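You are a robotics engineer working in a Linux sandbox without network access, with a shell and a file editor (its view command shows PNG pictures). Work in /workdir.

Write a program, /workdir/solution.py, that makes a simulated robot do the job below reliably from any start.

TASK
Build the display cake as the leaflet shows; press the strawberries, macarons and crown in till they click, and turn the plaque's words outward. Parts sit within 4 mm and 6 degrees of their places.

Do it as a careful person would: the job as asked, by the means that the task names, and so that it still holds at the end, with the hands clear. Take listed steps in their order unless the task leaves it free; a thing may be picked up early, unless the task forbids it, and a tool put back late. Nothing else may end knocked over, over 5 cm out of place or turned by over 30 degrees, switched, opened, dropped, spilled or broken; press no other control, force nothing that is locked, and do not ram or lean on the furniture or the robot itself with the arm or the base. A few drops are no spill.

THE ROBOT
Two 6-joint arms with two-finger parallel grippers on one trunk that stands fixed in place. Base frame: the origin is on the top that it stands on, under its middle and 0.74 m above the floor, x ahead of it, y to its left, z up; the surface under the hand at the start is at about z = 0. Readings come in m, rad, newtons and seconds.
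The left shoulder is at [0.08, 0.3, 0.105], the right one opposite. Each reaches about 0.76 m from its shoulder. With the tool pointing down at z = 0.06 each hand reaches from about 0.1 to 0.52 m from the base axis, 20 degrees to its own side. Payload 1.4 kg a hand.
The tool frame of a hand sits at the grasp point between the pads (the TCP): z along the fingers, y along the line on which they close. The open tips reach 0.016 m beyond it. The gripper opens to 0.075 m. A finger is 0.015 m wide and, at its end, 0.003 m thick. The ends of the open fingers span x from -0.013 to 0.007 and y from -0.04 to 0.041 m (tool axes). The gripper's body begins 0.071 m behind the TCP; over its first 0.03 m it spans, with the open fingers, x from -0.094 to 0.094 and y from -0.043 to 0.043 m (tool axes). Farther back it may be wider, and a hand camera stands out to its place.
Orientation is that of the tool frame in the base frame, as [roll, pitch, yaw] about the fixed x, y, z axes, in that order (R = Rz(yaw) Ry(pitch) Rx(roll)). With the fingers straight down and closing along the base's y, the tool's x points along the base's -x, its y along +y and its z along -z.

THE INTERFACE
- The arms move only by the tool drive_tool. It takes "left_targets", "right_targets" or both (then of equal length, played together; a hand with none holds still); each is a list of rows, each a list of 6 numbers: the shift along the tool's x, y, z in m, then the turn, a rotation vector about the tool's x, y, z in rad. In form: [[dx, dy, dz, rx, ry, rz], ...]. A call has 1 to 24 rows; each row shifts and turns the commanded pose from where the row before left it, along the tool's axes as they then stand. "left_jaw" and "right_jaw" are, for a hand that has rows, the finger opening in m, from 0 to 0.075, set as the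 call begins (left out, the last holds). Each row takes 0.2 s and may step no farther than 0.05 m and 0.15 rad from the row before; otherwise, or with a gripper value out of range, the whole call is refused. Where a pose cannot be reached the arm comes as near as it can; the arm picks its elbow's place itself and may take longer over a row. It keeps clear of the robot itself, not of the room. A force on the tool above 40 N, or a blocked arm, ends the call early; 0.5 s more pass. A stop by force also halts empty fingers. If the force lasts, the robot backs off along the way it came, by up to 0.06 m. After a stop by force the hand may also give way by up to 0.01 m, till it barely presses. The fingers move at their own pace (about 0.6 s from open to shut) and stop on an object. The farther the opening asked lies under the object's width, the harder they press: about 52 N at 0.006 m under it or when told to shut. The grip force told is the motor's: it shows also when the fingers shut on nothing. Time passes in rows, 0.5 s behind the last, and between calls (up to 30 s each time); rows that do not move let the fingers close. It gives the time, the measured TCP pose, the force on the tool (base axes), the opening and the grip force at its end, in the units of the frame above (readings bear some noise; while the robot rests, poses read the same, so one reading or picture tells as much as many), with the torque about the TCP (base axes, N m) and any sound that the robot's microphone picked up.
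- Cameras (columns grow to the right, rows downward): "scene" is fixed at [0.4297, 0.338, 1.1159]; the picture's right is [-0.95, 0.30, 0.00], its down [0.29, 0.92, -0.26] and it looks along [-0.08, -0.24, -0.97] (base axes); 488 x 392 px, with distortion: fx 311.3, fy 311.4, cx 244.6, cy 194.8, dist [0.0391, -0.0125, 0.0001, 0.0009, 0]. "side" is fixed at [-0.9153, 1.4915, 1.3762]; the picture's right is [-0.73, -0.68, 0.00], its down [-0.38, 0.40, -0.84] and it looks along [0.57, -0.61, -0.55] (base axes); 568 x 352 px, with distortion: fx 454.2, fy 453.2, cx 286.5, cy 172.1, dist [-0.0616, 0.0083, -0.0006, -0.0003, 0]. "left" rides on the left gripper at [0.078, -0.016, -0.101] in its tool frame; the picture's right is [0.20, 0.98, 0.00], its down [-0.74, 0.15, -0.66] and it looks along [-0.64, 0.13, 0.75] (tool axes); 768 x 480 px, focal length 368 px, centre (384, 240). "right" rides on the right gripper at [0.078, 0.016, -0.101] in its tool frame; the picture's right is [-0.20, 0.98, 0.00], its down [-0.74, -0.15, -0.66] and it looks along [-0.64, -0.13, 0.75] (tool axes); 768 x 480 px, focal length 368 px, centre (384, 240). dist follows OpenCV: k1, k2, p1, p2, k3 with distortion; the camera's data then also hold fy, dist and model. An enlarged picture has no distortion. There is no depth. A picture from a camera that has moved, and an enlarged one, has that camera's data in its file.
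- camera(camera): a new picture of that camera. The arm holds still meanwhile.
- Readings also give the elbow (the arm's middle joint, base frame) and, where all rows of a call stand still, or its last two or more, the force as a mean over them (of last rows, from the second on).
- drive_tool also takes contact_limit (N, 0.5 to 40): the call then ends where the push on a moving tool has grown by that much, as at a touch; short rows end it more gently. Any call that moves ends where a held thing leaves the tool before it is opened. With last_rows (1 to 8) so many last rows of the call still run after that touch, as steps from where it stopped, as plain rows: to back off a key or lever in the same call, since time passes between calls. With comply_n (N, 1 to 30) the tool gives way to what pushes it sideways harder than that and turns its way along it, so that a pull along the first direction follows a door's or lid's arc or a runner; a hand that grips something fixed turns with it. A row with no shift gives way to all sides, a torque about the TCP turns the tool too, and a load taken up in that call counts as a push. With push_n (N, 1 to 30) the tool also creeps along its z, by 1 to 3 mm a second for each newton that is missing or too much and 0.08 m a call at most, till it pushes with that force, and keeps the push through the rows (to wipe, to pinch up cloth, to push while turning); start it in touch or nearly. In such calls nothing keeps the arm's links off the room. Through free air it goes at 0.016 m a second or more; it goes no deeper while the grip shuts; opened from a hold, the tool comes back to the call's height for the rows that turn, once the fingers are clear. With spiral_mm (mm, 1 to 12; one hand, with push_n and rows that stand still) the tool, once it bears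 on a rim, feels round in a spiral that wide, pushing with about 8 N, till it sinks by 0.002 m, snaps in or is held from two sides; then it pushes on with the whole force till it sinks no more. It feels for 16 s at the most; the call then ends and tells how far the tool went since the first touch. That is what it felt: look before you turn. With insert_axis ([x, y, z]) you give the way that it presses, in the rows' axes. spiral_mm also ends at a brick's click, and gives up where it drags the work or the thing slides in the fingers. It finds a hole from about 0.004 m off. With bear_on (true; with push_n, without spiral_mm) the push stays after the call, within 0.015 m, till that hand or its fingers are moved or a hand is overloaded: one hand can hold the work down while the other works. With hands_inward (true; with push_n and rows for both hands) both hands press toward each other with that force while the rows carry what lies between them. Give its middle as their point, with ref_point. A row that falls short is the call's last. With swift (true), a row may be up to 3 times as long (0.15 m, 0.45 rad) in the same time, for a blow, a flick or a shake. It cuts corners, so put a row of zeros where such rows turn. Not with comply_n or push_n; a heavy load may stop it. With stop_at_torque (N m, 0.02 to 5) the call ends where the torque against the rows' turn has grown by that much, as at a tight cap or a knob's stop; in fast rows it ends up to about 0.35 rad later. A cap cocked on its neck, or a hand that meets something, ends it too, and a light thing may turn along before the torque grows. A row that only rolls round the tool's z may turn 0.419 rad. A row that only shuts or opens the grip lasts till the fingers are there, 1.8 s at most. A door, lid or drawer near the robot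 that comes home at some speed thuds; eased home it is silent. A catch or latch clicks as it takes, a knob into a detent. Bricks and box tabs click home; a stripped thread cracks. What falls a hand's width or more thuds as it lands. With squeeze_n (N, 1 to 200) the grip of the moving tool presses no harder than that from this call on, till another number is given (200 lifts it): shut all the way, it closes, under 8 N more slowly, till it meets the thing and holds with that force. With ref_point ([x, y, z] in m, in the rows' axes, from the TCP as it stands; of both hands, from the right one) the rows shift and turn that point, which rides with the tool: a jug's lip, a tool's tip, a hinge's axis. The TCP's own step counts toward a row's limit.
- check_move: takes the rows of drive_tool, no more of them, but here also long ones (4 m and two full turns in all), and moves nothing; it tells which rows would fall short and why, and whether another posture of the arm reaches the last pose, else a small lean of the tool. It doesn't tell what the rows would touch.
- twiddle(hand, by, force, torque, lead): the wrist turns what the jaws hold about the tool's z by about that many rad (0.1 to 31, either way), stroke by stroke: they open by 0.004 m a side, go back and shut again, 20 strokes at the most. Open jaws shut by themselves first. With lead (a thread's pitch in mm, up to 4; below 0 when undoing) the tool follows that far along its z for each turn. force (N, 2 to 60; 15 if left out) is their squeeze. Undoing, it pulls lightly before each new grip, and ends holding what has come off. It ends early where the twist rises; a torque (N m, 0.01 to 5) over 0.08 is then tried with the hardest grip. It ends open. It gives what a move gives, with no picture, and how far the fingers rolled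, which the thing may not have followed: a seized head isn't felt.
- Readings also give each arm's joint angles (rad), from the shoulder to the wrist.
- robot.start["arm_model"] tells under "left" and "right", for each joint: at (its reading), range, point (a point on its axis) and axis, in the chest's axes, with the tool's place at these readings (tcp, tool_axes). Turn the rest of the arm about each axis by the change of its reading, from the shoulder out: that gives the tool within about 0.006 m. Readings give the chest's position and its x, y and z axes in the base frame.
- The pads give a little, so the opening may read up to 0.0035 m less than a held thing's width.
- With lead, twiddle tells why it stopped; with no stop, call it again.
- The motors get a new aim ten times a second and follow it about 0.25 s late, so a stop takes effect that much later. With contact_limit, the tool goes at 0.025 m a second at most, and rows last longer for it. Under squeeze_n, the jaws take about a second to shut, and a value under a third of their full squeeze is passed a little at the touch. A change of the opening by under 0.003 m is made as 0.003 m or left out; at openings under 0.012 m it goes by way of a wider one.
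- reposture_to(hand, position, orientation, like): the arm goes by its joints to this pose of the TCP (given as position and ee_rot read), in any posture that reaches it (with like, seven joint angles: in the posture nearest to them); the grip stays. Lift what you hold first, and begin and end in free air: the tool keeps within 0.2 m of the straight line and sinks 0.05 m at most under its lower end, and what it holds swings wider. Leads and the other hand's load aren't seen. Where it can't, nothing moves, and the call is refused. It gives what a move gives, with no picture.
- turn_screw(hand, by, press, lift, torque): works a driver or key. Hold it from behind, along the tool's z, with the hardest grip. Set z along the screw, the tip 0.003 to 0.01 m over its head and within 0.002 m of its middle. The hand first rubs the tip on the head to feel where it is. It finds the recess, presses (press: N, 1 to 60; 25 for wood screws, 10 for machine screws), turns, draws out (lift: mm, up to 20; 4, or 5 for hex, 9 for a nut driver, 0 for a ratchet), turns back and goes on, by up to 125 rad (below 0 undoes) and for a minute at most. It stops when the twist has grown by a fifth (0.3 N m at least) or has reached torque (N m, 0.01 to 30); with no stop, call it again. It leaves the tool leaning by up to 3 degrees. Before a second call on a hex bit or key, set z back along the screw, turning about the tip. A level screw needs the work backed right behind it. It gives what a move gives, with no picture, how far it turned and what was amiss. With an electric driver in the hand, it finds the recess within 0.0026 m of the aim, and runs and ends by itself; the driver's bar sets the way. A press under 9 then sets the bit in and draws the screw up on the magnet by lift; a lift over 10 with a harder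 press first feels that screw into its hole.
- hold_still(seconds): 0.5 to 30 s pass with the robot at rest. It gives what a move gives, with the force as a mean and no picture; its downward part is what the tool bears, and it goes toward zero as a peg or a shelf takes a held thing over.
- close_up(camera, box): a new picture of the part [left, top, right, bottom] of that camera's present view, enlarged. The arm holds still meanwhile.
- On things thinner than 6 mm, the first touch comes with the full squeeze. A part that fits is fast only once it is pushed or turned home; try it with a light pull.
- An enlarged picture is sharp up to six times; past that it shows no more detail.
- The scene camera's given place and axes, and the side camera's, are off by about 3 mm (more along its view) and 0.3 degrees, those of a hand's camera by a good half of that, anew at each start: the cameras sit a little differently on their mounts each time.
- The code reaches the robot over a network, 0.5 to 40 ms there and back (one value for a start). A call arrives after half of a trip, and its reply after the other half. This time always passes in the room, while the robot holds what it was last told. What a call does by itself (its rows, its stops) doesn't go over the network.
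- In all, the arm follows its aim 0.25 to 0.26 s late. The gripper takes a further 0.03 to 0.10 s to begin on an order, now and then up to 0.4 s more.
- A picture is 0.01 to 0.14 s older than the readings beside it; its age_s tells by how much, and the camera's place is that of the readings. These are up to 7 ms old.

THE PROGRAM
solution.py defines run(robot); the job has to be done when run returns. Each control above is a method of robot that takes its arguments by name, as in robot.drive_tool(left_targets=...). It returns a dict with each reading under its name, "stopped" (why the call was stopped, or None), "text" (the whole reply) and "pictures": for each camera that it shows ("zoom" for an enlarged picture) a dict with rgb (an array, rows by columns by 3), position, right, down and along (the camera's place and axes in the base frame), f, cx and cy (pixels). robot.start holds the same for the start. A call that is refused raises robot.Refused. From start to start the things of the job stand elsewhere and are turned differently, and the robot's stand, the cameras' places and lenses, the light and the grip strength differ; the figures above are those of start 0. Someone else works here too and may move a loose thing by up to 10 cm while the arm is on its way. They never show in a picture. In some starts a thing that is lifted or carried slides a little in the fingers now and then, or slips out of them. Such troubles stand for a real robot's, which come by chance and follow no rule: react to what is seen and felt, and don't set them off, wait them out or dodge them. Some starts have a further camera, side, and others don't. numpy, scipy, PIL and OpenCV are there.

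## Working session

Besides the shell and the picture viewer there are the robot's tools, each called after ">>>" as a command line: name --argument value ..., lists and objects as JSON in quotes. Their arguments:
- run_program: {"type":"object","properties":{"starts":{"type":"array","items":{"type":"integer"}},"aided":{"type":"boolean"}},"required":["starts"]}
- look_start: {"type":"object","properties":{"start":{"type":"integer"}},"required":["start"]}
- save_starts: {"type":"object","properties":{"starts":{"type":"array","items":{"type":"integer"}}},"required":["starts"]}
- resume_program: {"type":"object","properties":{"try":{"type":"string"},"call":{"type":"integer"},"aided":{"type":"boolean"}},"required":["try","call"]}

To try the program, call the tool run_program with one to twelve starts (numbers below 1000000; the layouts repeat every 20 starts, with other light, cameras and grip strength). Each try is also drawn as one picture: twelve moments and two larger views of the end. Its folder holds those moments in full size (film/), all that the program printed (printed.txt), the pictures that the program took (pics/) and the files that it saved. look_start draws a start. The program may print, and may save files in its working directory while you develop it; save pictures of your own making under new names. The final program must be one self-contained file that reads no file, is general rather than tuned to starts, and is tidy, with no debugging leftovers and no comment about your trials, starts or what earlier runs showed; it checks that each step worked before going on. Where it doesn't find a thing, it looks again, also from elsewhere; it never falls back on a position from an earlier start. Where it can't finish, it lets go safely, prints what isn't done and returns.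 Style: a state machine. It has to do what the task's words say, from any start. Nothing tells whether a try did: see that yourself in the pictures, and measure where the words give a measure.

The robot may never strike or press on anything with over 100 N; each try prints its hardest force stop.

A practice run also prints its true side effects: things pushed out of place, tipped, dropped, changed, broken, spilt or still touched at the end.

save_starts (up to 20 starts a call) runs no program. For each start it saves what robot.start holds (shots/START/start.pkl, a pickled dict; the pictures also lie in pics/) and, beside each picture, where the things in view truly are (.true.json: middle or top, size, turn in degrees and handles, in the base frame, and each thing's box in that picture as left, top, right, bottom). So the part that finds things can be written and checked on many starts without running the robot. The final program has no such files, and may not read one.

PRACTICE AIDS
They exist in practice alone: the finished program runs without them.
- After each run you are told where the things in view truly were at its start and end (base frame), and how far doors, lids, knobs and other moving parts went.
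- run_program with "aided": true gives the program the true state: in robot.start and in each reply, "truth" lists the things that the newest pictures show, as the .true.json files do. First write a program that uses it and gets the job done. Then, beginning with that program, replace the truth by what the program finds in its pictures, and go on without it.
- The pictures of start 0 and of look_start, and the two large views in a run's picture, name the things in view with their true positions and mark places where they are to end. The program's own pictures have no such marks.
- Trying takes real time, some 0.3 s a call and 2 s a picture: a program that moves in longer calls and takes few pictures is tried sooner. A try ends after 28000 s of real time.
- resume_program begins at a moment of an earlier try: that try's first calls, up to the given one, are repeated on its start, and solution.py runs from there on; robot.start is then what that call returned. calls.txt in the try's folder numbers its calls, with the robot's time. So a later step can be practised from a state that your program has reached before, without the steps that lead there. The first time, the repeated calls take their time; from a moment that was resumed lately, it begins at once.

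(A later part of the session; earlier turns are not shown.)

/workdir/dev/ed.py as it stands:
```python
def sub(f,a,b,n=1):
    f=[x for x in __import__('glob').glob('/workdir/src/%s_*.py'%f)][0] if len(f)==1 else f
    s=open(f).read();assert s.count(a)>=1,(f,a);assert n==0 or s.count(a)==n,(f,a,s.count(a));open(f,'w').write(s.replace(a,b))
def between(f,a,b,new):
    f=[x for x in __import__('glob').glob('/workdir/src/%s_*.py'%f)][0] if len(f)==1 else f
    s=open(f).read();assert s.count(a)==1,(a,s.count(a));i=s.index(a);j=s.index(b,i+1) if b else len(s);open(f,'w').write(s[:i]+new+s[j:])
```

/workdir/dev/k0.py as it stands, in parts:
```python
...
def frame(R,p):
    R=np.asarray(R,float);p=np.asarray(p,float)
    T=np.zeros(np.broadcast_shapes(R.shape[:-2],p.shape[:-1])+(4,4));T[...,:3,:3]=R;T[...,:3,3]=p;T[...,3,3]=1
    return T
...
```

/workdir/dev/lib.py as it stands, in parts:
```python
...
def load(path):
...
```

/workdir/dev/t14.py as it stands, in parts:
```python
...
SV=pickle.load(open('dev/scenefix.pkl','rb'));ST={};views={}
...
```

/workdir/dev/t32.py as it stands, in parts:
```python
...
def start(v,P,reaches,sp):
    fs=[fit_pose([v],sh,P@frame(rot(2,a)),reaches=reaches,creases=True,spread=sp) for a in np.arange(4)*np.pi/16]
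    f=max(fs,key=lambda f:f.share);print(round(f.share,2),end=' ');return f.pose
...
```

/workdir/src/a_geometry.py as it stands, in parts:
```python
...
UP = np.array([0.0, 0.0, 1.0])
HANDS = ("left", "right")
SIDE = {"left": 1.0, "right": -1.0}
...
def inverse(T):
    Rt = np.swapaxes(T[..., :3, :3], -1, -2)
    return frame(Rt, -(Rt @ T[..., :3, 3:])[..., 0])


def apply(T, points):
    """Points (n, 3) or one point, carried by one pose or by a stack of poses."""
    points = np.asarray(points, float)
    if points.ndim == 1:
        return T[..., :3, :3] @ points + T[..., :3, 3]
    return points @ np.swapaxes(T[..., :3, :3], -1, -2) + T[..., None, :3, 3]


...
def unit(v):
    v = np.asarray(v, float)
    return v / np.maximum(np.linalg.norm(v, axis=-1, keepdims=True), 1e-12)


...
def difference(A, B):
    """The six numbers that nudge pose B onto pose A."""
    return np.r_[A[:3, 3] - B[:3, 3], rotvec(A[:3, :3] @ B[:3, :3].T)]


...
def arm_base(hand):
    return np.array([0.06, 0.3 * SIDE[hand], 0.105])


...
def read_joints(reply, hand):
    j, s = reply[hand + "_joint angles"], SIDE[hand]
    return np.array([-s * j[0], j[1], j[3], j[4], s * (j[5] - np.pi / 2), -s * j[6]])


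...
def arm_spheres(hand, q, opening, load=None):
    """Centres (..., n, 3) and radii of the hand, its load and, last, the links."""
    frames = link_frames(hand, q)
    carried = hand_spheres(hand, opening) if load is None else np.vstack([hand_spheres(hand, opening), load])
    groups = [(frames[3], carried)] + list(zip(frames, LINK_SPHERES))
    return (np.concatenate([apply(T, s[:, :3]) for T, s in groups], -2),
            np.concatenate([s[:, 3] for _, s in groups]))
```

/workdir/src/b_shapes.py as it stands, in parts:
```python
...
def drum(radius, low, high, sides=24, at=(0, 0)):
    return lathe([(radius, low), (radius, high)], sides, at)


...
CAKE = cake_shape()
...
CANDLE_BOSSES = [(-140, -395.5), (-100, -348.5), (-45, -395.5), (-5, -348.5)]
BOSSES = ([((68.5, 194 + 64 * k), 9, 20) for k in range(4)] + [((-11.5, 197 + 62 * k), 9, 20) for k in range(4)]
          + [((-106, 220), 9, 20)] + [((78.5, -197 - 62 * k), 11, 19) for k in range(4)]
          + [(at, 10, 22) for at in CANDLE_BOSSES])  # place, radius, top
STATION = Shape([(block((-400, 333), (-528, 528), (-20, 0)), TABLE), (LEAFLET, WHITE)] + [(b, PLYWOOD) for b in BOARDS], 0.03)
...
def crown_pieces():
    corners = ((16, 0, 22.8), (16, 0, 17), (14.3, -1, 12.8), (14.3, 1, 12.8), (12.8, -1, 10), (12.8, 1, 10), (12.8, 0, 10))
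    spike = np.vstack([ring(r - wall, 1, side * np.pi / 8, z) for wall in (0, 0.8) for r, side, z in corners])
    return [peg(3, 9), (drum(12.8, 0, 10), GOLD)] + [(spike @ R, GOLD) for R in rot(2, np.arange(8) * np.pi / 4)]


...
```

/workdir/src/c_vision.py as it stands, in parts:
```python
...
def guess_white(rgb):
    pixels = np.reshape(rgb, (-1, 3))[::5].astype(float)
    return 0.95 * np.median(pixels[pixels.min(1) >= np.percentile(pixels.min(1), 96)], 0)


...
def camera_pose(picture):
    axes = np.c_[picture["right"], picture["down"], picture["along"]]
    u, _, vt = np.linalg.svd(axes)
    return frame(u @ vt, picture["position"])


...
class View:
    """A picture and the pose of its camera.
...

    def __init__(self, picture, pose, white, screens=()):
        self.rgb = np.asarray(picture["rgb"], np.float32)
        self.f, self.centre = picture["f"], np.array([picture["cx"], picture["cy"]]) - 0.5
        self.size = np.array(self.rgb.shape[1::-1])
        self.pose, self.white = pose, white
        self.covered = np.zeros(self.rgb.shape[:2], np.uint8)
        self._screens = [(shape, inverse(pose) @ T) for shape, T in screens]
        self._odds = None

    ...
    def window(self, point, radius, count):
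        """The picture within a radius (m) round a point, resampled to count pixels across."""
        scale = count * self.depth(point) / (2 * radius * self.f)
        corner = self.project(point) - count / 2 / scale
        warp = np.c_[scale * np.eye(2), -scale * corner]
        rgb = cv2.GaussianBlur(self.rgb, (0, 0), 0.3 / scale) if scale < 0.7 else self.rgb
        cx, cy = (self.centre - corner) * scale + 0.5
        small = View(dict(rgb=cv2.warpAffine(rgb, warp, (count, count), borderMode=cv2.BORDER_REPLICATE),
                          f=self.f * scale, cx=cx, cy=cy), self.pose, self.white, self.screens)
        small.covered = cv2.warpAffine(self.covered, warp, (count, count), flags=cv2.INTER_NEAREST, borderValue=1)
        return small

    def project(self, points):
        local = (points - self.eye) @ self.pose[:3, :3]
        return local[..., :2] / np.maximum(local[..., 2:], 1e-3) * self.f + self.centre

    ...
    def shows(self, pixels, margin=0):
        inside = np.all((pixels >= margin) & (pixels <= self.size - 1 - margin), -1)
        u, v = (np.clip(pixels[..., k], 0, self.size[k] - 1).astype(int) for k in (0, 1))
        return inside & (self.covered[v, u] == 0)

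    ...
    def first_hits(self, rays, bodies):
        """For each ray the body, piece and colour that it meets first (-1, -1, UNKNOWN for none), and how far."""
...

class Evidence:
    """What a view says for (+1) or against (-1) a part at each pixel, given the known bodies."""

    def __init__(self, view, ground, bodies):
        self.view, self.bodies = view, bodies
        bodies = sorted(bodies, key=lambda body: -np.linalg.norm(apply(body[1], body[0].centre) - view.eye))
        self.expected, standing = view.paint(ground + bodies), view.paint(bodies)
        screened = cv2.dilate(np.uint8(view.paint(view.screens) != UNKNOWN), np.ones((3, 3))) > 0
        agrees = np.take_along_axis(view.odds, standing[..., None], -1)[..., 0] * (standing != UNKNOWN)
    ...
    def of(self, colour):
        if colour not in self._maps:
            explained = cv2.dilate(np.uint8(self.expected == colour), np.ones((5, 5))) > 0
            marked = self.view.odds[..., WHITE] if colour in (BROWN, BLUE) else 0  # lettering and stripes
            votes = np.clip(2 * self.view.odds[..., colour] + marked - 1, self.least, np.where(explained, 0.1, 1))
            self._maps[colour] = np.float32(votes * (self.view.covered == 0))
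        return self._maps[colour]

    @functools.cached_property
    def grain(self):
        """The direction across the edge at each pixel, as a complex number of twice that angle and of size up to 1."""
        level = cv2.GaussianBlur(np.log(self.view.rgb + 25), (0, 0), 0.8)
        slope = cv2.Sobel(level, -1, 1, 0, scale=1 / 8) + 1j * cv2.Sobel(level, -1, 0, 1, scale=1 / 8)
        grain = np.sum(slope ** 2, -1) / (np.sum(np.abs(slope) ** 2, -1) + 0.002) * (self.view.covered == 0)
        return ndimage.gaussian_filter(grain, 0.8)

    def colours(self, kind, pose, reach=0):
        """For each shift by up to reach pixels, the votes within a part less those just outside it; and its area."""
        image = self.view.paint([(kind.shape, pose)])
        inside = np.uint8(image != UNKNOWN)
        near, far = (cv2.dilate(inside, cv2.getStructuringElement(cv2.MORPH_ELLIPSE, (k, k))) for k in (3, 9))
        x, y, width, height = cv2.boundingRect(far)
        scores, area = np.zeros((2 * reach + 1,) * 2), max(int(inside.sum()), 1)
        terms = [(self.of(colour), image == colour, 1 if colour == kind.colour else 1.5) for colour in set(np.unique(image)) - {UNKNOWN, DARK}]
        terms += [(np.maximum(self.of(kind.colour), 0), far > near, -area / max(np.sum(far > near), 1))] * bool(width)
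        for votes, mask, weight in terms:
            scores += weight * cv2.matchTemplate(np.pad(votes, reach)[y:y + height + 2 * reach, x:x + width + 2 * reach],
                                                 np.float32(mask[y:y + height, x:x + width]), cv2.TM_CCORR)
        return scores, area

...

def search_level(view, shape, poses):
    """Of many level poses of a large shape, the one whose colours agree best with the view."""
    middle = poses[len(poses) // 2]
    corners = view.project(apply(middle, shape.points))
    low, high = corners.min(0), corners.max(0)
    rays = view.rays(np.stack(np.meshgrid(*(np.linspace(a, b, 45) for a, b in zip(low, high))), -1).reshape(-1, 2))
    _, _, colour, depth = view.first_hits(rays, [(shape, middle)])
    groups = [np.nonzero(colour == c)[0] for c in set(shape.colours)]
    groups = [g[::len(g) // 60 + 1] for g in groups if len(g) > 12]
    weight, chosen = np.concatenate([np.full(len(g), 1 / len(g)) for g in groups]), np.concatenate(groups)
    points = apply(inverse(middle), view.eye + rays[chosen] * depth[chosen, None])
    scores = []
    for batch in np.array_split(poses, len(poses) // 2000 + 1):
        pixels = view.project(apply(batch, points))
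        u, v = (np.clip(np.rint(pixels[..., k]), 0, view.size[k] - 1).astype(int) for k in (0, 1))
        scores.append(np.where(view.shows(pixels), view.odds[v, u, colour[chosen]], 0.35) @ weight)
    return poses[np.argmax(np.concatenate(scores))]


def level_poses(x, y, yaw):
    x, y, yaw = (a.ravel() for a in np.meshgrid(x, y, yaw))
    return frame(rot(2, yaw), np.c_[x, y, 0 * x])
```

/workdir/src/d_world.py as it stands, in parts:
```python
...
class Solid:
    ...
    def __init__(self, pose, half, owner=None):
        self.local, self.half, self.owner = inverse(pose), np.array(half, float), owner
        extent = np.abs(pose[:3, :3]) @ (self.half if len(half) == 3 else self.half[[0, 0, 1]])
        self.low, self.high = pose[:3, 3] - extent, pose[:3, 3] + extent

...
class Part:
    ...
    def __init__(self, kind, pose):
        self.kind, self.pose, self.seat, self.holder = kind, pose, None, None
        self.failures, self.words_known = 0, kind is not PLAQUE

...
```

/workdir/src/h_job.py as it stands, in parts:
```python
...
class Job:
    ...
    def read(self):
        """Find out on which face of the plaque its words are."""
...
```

```bash
cd /workdir && python3 - <<'E'
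exec(open('dev/ed.py').read())
sub('b','''    corners = ((16, 0, 22.8), (16, 0, 17), (14.3, -1, 12.8), (14.3, 1, 12.8), (12.8, -1, 10), (12.8, 1, 10), (12.8, 0, 10))''',
 '''    corners = [(16.2, 0, 23.2), (16.2, 0, 14.5), (15.4, -1, 13.3), (15.4, 1, 13.3)] + [(12.6, side, 10.5) for side in (-1, 0, 1)]''')
sub('b','(drum(12.8, 0, 10), GOLD)','(drum(12.6, 0, 10.5), GOLD)')
between('c','def search_level(view, shape, poses):','def level_poses','''def values_at(view, image, points, unseen, *channel):
    """The values of an image where a view shows some points."""
    pixels = view.project(points)
    u, v = (np.clip(np.rint(pixels[..., k]), 0, view.size[k] - 1).astype(int) for k in (0, 1))
    return np.where(view.shows(pixels), image[(v, u, *channel)], unseen)


def best_level_pose(poses, score):
    return poses[np.argmax(np.concatenate([score(batch) for batch in np.array_split(poses, len(poses) // 2000 + 1)]))]


def cake_score(view, near):
    """A function that tells how well the cake's colours agree with a view, for poses about one that is near."""
    corners = view.project(apply(near, CAKE.points))
    rays = view.rays(np.stack(np.meshgrid(*np.linspace(corners.min(0), corners.max(0), 45).T), -1).reshape(-1, 2))
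    _, _, colour, depth = view.first_hits(rays, [(CAKE, near)])
    groups = [np.nonzero(colour == c)[0] for c in set(CAKE.colours)]
    groups = [g[::len(g) // 60 + 1] for g in groups if len(g) > 12]
    weight, chosen = np.concatenate([np.full(len(g), 1 / len(g)) for g in groups]), np.concatenate(groups)
    points = apply(inverse(near), view.eye + rays[chosen] * depth[chosen, None])
    return lambda poses: values_at(view, view.odds, apply(poses, points), 0.35, colour[chosen]) @ weight


def station_score(view, near, blur):
    """A function that tells how well a view, blurred by so many metres, shows the station's edges and holes at poses."""
    scale = view.f / view.depth(near[:3, 3])
    view = View(dict(rgb=cv2.resize(view.rgb, None, fx=2, fy=2), f=2 * view.f, cx=2 * view.centre[0] + 1, cy=2 * view.centre[1] + 1),
                view.pose, view.white, covered=cv2.resize(view.covered, None, fx=2, fy=2))
    grain = ndimage.gaussian_filter(edge_grain(view, 1.6), 2 * scale * blur)
    level = np.log(view.rgb.mean(-1) + 10)
    darkness = np.minimum(ndimage.gaussian_filter(level, 0.012 * scale) - ndimage.gaussian_filter(level, 0.006 * scale), 0.3)
    edges = np.abs(STATION.edge_n1[:, 2] + STATION.edge_n2[:, 2] - 0.9) < 0.6
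    points = STATION.edge_at[edges]
    along = unit(view.project(apply(near, points + 0.1 * STATION.edge_step[edges])) - view.project(apply(near, points)))
    holes = np.array([(*at, top) for at, _, top in BOSSES if at not in CANDLE_BOSSES]) / 1000
    return lambda poses: (-(values_at(view, grain, apply(poses, points), 0) @ (along @ [1, -1j]) ** 2).real
                          + 0.02 / blur * values_at(view, darkness, apply(poses, holes), 0).sum(1))


''')
sub('c','''    def __init__(self, picture, pose, white, screens=()):''','''    def __init__(self, picture, pose, white, screens=(), covered=None):''')
sub('c','''        self.covered = np.zeros(self.rgb.shape[:2], np.uint8)
''','''        self.covered = np.zeros(self.rgb.shape[:2], np.uint8) if covered is None else covered
''')
between('c','''        small = View(dict(rgb=cv2.warpAffine''','    def project','''        picture = dict(rgb=cv2.warpAffine(rgb, warp, (count, count), borderMode=cv2.BORDER_REPLICATE), f=self.f * scale, cx=cx, cy=cy)
        covered = cv2.warpAffine(self.covered, warp, (count, count), flags=cv2.INTER_NEAREST, borderValue=1)
        return View(picture, self.pose, self.white, self.screens, covered)

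''')
between('c','''    @functools.cached_property
    def grain(self):''','    def colours(self, kind','''    @functools.cached_property
    def grain(self):
        return ndimage.gaussian_filter(edge_grain(self.view, 0.8), 0.8)

''')
sub('c','''class Evidence:''','''def edge_grain(view, blur):
    """The direction across the edge at each pixel, as a complex number of twice that angle and of size up to 1."""
    level = cv2.GaussianBlur(np.log(view.rgb + 25), (0, 0), blur)
    slope = blur * (cv2.Sobel(level, -1, 1, 0, scale=1 / 8) + 1j * cv2.Sobel(level, -1, 0, 1, scale=1 / 8))
    return np.sum(slope ** 2, -1) / (np.sum(np.abs(slope) ** 2, -1) + 0.0013) * (view.covered == 0)


class Evidence:''')
E
cat > dev/t42.py <<'E'
import sys;a=sys.argv[1:];sys.argv.append('x')
exec(open('dev/t14.py').read())
def cover(v,qs):
    for h,q in zip(HANDS,qs):
        c,r=arm_spheres(h,q,0.075);v.cover(c,r+0.016);v.cover(arm_base(h)-np.outer([-0.03,0.02,0.07],UP),[0.055]*3)
    v.cover(np.linspace((0,0,0.02),(-0.19,0,0.6),15),np.r_[0.06,0.05,[0.035]*13]);return v
def coarse(v):
    return best_level_pose(level_poses(np.arange(0.24,0.5,0.008),np.arange(-0.22,0.221,0.008),np.arange(-0.3,0.31,0.02)),station_score(v,frame(p=[0.37,0,0]),0.006))
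def err(P,s): e=difference(P,ST[s]);return (1000*e[[0,1,5]]).round(1)
for s in ST:
    st=pickle.load(open(f'shots/{s}/start.pkl','rb'));p=st['pictures']['scene'];t=time.time();fix=SV[s][0]
    A=coarse(cover(View(p,fix@camera_pose(p),guess_white(p['rgb'])),[read_joints(st,h) for h in HANDS]))
    for v in views[s].values(): cover(v,[np.array([1.9*SIDE[h],-0.3,1.7,0.9,0,0]) for h in HANDS])
    B=P=coarse(views[s]['scene'])
    for step in (0.0025,0.001,0.0004):
        sc=[station_score(views[s][k],P,max(step,0.001)) for k in 'LRC'];g=np.arange(-8,9)*step
        P=best_level_pose(P@level_poses(g,g,g/0.35),lambda poses:sum(f(poses) for f in sc))
    print(s,err(A,s),err(B,s),err(P,s),'%.1f'%(time.time()-t),np.round([f(P[None])[0] for f in sc]))
E
python3 dev/t42.py
```

```text
0 [-0.2  2.7 -7.7] [-0.2  2.7 -7.7] [-0.4  0.2  1.2] 4.8 [91. 68. 17.]
1 [ 3.4  2.6 -1.2] [ 3.4  2.6 -1.2] [-1.9  0.4 -5.2] 4.6 [80. 67. 19.]
2 [-0.4  0.6 12.9] [-0.4  0.6 -7.1] [-0.8 -0.9  1.2] 4.6 [78. 70. 16.]
3 [-0.8 -5.1  1.1] [-0.8  2.9  1.1] [-0.5  0.4  1.1] 4.5 [86. 62. 14.]
4 [  1.    3.8 -12.7] [  1.    3.8 -12.7] [ 0.1  0.6 -1.3] 4.6 [100.  70.   2.]
5 [ -0.1  -1.2 -13.4] [ -0.1  -1.2 -13.4] [-0.1 -0.6 -2. ] 4.6 [87. 67. 19.]
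6 [ 1.6 -3.9  1.9] [ 1.6 -3.9  1.9] [-1.2 -0.2 -4.1] 4.7 [93. 69. 19.]
7 [-0.9  3.7  4.2] [-0.9  3.7  4.2] [ 0.1 -0.2  4.2] 4.6 [91. 63. 20.]
8 [-1.3  1.9  6.4] [-1.3  1.9  6.4] [-0.7 -0.7  3.5] 4.8 [106.  72.  32.]
9 [-3.5  1.5  8. ] [-3.5 -6.5  8. ] [-0.8 -0.7  8. ] 4.6 [42. 19. 15.]
10 [-1.2  0.5 -8.8] [-1.2  0.5 -8.8] [-0.8 -0.5 -3.4] 4.7 [85. 63. 19.]
11 [ 1.9 -0.6 11.5] [ 1.9 -0.6 11.5] [ 0.5 -0.4  4.3] 4.5 [103.  67.   9.]
12 [5.  4.  1.4] [5.  4.  1.4] [-0.3 -0.   1.4] 4.6 [94. 64. 15.]
13 [ 1.6 -3.4  2.8] [ 1.6 -3.4  2.8] [ 0.3 -0.4 -5.5] 4.6 [88. 66. 10.]
15 [5.7 0.1 8.9] [5.7 0.1 8.9] [0.1 1.  6. ] 4.5 [87. 65.  9.]
16 [ 3.4 -1.4 -1.2] [ 3.4 -1.4 -1.2] [-0.2 -0.5 -2.9] 4.4 [92. 61. 11.]
17 [ 3.3 -2.2 -0.6] [ 3.3 -2.2 -0.6] [-0.  -0.1  1.9] 4.4 [92. 62. 10.]
18 [ 2.2 -3.  -4.4] [ 2.2 -3.  -4.4] [-0.4 -0.7 -4.4] 4.6 [83. 66. 21.]
19 [ 2.5  1.6 -3.5] [ 2.5  1.6 -3.5] [-0.1 -0.4 -0.6] 4.6 [76. 63. 13.]
```

```bash
cd /workdir && wc src/*.py && cat dev/mk.sh dev/ed.py dev/skip.py dev/debug.py
```

```text
   219   1164   8221 src/a_geometry.py
   215   1648  11515 src/b_shapes.py
   487   3451  27328 src/c_vision.py
   255   1586  12642 src/d_world.py
   301   1764  14791 src/e_arms.py
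   370   2406  20585 src/f_planning.py
   278   1755  16231 src/g_looking.py
   359   1563  15511 src/h_job.py
  2484  15337 126824 total
#!/bin/sh
cd /workdir; cat src/*.py dev/debug.py "$@" > solution.py; python3 -m py_compile solution.py
def sub(f,a,b,n=1):
    f=[x for x in __import__('glob').glob('/workdir/src/%s_*.py'%f)][0] if len(f)==1 else f
    s=open(f).read();assert s.count(a)>=1,(f,a);assert n==0 or s.count(a)==n,(f,a,s.count(a));open(f,'w').write(s.replace(a,b))
def between(f,a,b,new):
    f=[x for x in __import__('glob').glob('/workdir/src/%s_*.py'%f)][0] if len(f)==1 else f
    s=open(f).read();assert s.count(a)==1,(a,s.count(a));i=s.index(a);j=s.index(b,i+1) if b else len(s);open(f,'w').write(s[:i]+new+s[j:])

_J=Job.__init__
def _jinit(self,robot):
    _J(self,robot)
    for s in self.world.seats[:8]: s.given_up=True
Job.__init__=_jinit
MOST_TROUBLES=8


# ======== DEV ONLY
import pickle,time,traceback
np.set_printoptions(precision=1,suppress=True,linewidth=220)
DBG=dict(n=0,body=None,t0=time.time())
def mm(x): return np.round(np.asarray(x)*1000,1)
def say(*a): print('[%4.0f]'%DBG['body'].reply['t'],*a,flush=True)
def _draw(view,items,others=()):
    im=np.ascontiguousarray(np.clip(view.rgb[...,::-1],0,255)).astype('u1')
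    for shape,pose in items:
        pts,n,i,o=outline(view,shape,pose,others,shape.radius<0.1,400)
        if not len(pts): continue
        px=view.project(apply(pose,pts));off,st=find_edges(view,px,n,i,o,3)
        for p,of,s in zip(px,off,st):
            cv2.circle(im,(int(round(p[0])),int(round(p[1]))),1,(255,0,0) if s>0.15 and abs(of)<1.2 else (255,0,255),-1)
    return im
def dump(tag,view,items,extra=None):
    DBG['n']+=1;name='d%03d_%s'%(DBG['n'],tag)
    pass
    names={id(k.shape):k.name for k in KINDS};names.update({id(CAKE):'cake',id(STATION):'station',id(FINGER_SHAPES[0]):'f0',id(FINGER_SHAPES[1]):'f1',id(PALM_SHAPE):'palm'})
    pickle.dump(dict(jpg=cv2.imencode('.jpg',view.rgb.astype('u1'),[cv2.IMWRITE_JPEG_QUALITY,98,cv2.IMWRITE_JPEG_SAMPLING_FACTOR,cv2.IMWRITE_JPEG_SAMPLING_FACTOR_444])[1],f=view.f,centre=view.centre,pose=view.pose,white=view.white,covered=np.packbits(view.covered),screens=[(names.get(id(s)),T) for s,T in view.screens],items=[(names.get(id(s)),T) for s,T in items],extra=extra,truth=DBG['body'].robot.last_truth,
        bodies=[(names.get(id(s)),T) for s,T in DBG['world'].bodies()],station=DBG['world'].station),open(name+'.pkl','wb'))
    return name
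class Spy:
    def __init__(s,robot): s._r=robot;s.last_truth=robot.start.get('truth');s.log=open('log.txt','w')
    def __getattr__(s,k):
        f=getattr(s._r,k)
        if not callable(f) or k=='Refused': return f
        def g(**kw):
            r=f(**kw)
            if r.get('truth'): s.last_truth=r['truth']
            if k not in('camera','close_up'):
                s.log.write('%s %s\n%s\n'%(k,{a:(len(b) if 'targets' in a else b) for a,b in kw.items()},' | '.join(l for l in r['text'].split('\n') if not any(w in l for w in('joint angles','elbow','chest','ee_rot','truth')))));s.log.flush()
            return r
        return g
_B=Body.__init__
def _binit(self,robot): _B(self,Spy(robot));DBG['body']=self
Body.__init__=_binit
_W=World.__init__
def _winit(self): _W(self);DBG['world']=self
World.__init__=_winit
_hv=Body.hand_view
def _hand_view(self,arm,points=None):
    DBG['view']=_hv(self,arm,points);return DBG['view']
Body.hand_view=_hand_view
def tilt(T): return round(float(np.degrees(angle_between(T[:3,2],UP))))
def truth_of(kind,pose):
    L=[t for t in DBG['body'].robot.last_truth or [] if kind.name in t['name']]
    if not L or 'truth' not in DBG['body'].robot.start: return ''
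    c=apply(pose,kind.shape.centre);t=min(L,key=lambda t:np.linalg.norm(c-t['centre']))
    ck=[k for k in DBG['body'].robot.start['truth'] if 'display' in k['name']][0]
    off=apply(DBG['cake0'],[-0.025,0,0.039])-ck['centre']
    return 'TRUE err %s tilt %d/%d'%(mm(c-off-t['centre']),tilt(pose),t['tilt'])
def wrap(cls,name):
    def deco(f):
        orig=getattr(cls,name)
        setattr(cls,name,lambda self,*a,**k:f(orig,self,*a,**k))
    return deco
def wsum(w): return {k.name:w.missing(k) for k in KINDS if w.missing(k)},'cake',mm(w.cake[:2,3]),'tilts',' '.join('%s%d'%(p.kind.name[:2],tilt(p.pose)) for p in w.parts if p.loose and p.kind not in(TIER,))
@wrap(Eyes,'first_survey')
def _(o,self): o(self);DBG['cake0']=self.world.cake;say('survey',*wsum(self.world))
@wrap(Eyes,'survey')
def _(o,self,*a): r=o(self,*a);say('resurvey',a,*wsum(self.world));return r
@wrap(Eyes,'search')
def _(o,self,views):
    o(self,views)
    for k,v in views.items(): dump('scene_'+k,v,[(p.kind.shape,p.pose) for p in self.world.parts if not p.holder])
@wrap(Eyes,'calibrate')
def _(o,self,arm,*a): o(self,arm,*a);say('calib',arm.hand,arm.calibrated,mm(arm.errors).round(),arm.calibrate(),arm.white.round())
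_rc=recognise
def recognise(*a,**k):
    DBG['s']=_rc(*a,**k);return DBG['s']
def sq(s): return '%sq%.2f sh%.2f'%('' if s else 'NONE ',s.quality,s.share)
@wrap(Eyes,'part_from_hand')
def _(o,self,arm,part):
    prior=part.pose;r=o(self,arm,part);s=DBG['s'];k=part.kind;P=prior if s.pose is None else s.pose
    n=dump('look_'+k.name,DBG['view'],[(k.shape,P)],dict(prior=prior))
    say(n,sq(s),'moved %s turned %.0f %s'%(mm(apply(P,k.shape.centre)-apply(prior,k.shape.centre)),np.degrees(angle_between(P[:3,2],prior[:3,2])),truth_of(k,P)))
    return r
@wrap(Eyes,'part_in_hand')
def _(o,self,arm,h):
    s=o(self,arm,h);k=h.part.kind;prior=inverse(arm.tool)@h.tool@h.hold;P=prior if s.pose is None else s.pose
    n=dump(('held_' if h is arm else 'offered_')+k.name,DBG['view'],[(k.shape,P)],dict(prior=prior,tool=arm.tool,width=h.width,holder=h.tool))
    say(n,'w%.1f'%(h.width*1000),sq(s),'moved %s angle %.0f->%.0f side %s %s'%(mm(apply(P,k.shape.centre)-apply(prior,k.shape.centre)),np.degrees(hold_angle(prior)),np.degrees(hold_angle(P)),np.degrees(P[1,2]).round(1),truth_of(k,arm.tool@P)))
    return s
_fp=fit_pose
def fit_pose(views,shape,*a,**k):
    f=_fp(views,shape,*a,**k);DBG['fit']=(shape,f);return f
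@wrap(Eyes,'seat_from_hand')
def _(o,self,arm,seat):
    p=o(self,arm,seat);sh,f=DBG['fit'];n=dump('seat',DBG['view'],[(sh,f.pose)])
    say(n,'sh %.2f n %d'%(f.share,f.count),mm(difference(p,self.world.cake@seat.local)));return p
@wrap(World,'in_seat')
def _(o,self,view,seat):
    r=o(self,view,seat);s=DBG['s'];prior=self.cake@seat.local;P=prior if s.pose is None else s.pose
    n=dump('check_'+seat.kind.name,view,[(seat.kind.shape,P)],dict(prior=prior))
    say(n,r,sq(s),mm(difference(P,prior)).round(),'nominal',truth_of(seat.kind,prior));return r
@wrap(Eyes,'read_words')
def _(o,self,part):
    r=o(self,part);say(dump('words',DBG['view'],[(PLAQUE.shape,part.pose)]),r);return r
@wrap(Body,'note')
def _(o,self,reply):
    o(self,reply);extra=[l for l in reply['text'].split('\n') if not l.startswith(('left','right','t:','chest','stops so','truth'))]
    if DBG.get('push') is not None:
        a=DBG['push'];DBG['trace'].append('%.0fN %.1f%s'%(a.force[2],1000*(a.tool[2,3]-DBG['z0']),'*' if extra else ''))
    if extra: say('   >>',' | '.join(extra)[:200])
    return reply
@wrap(Body,'bear_down')
def _(o,self,arm,point,forces):
    DBG['push']=arm;DBG['trace']=['%.0fN %.1f'%(arm.force[2],1000*(arm.tool[2,3]-DBG['z0']))]
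    r=o(self,arm,point,forces);DBG['push']=None;say('   bear',', '.join(DBG['trace']));return r
@wrap(Job,'lower')
def _(o,self,arm,tool,kind):
    DBG['z0']=tool[2,3];r=o(self,arm,tool,kind);say('   lower',r,mm(difference(arm.tool,tool)).round(1));return r
@wrap(Job,'take')
def _(o,self,arm,part,plan):
    before=arm.tool;r=o(self,arm,part,plan);say('   take','w %.1f'%(arm.width*1000),'F',arm.force,'shift',mm(difference(arm.tool,before))[:3]);return r
def _state(name):
    @wrap(Job,name)
    def _(o,self):
        t=time.process_time()
        if name=='press': DBG['z0']=self.seat.part.pose[2,3]+self.seat.kind.high+0.016
        r=o(self);p=self.plan
        if r in(State.PICK,State.PLACE,State.HAND_OVER):
            say(r.name,p.arm.hand,(p.part.kind.name+' tilt %d at %s'%(tilt(p.part.pose),mm(p.part.middle).round())) if r is State.PICK else '' if r is State.HAND_OVER else 'seat %d'%self.world.seats.index(self.seat),
                'merit %.1f angle %.0f w %.0f tool tilt %d'%(p.merit,np.degrees(hold_angle(p.hold)),p.width*1000,180-tilt(p.tool)),'cpu %.1f'%(time.process_time()-t))
        elif r not in(State.CHOOSE,State.INSPECT,State.CHECK): say(r.name)
        return r
for _n in State:
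    if _n is not State.DONE: _state(_n.name.lower())
```

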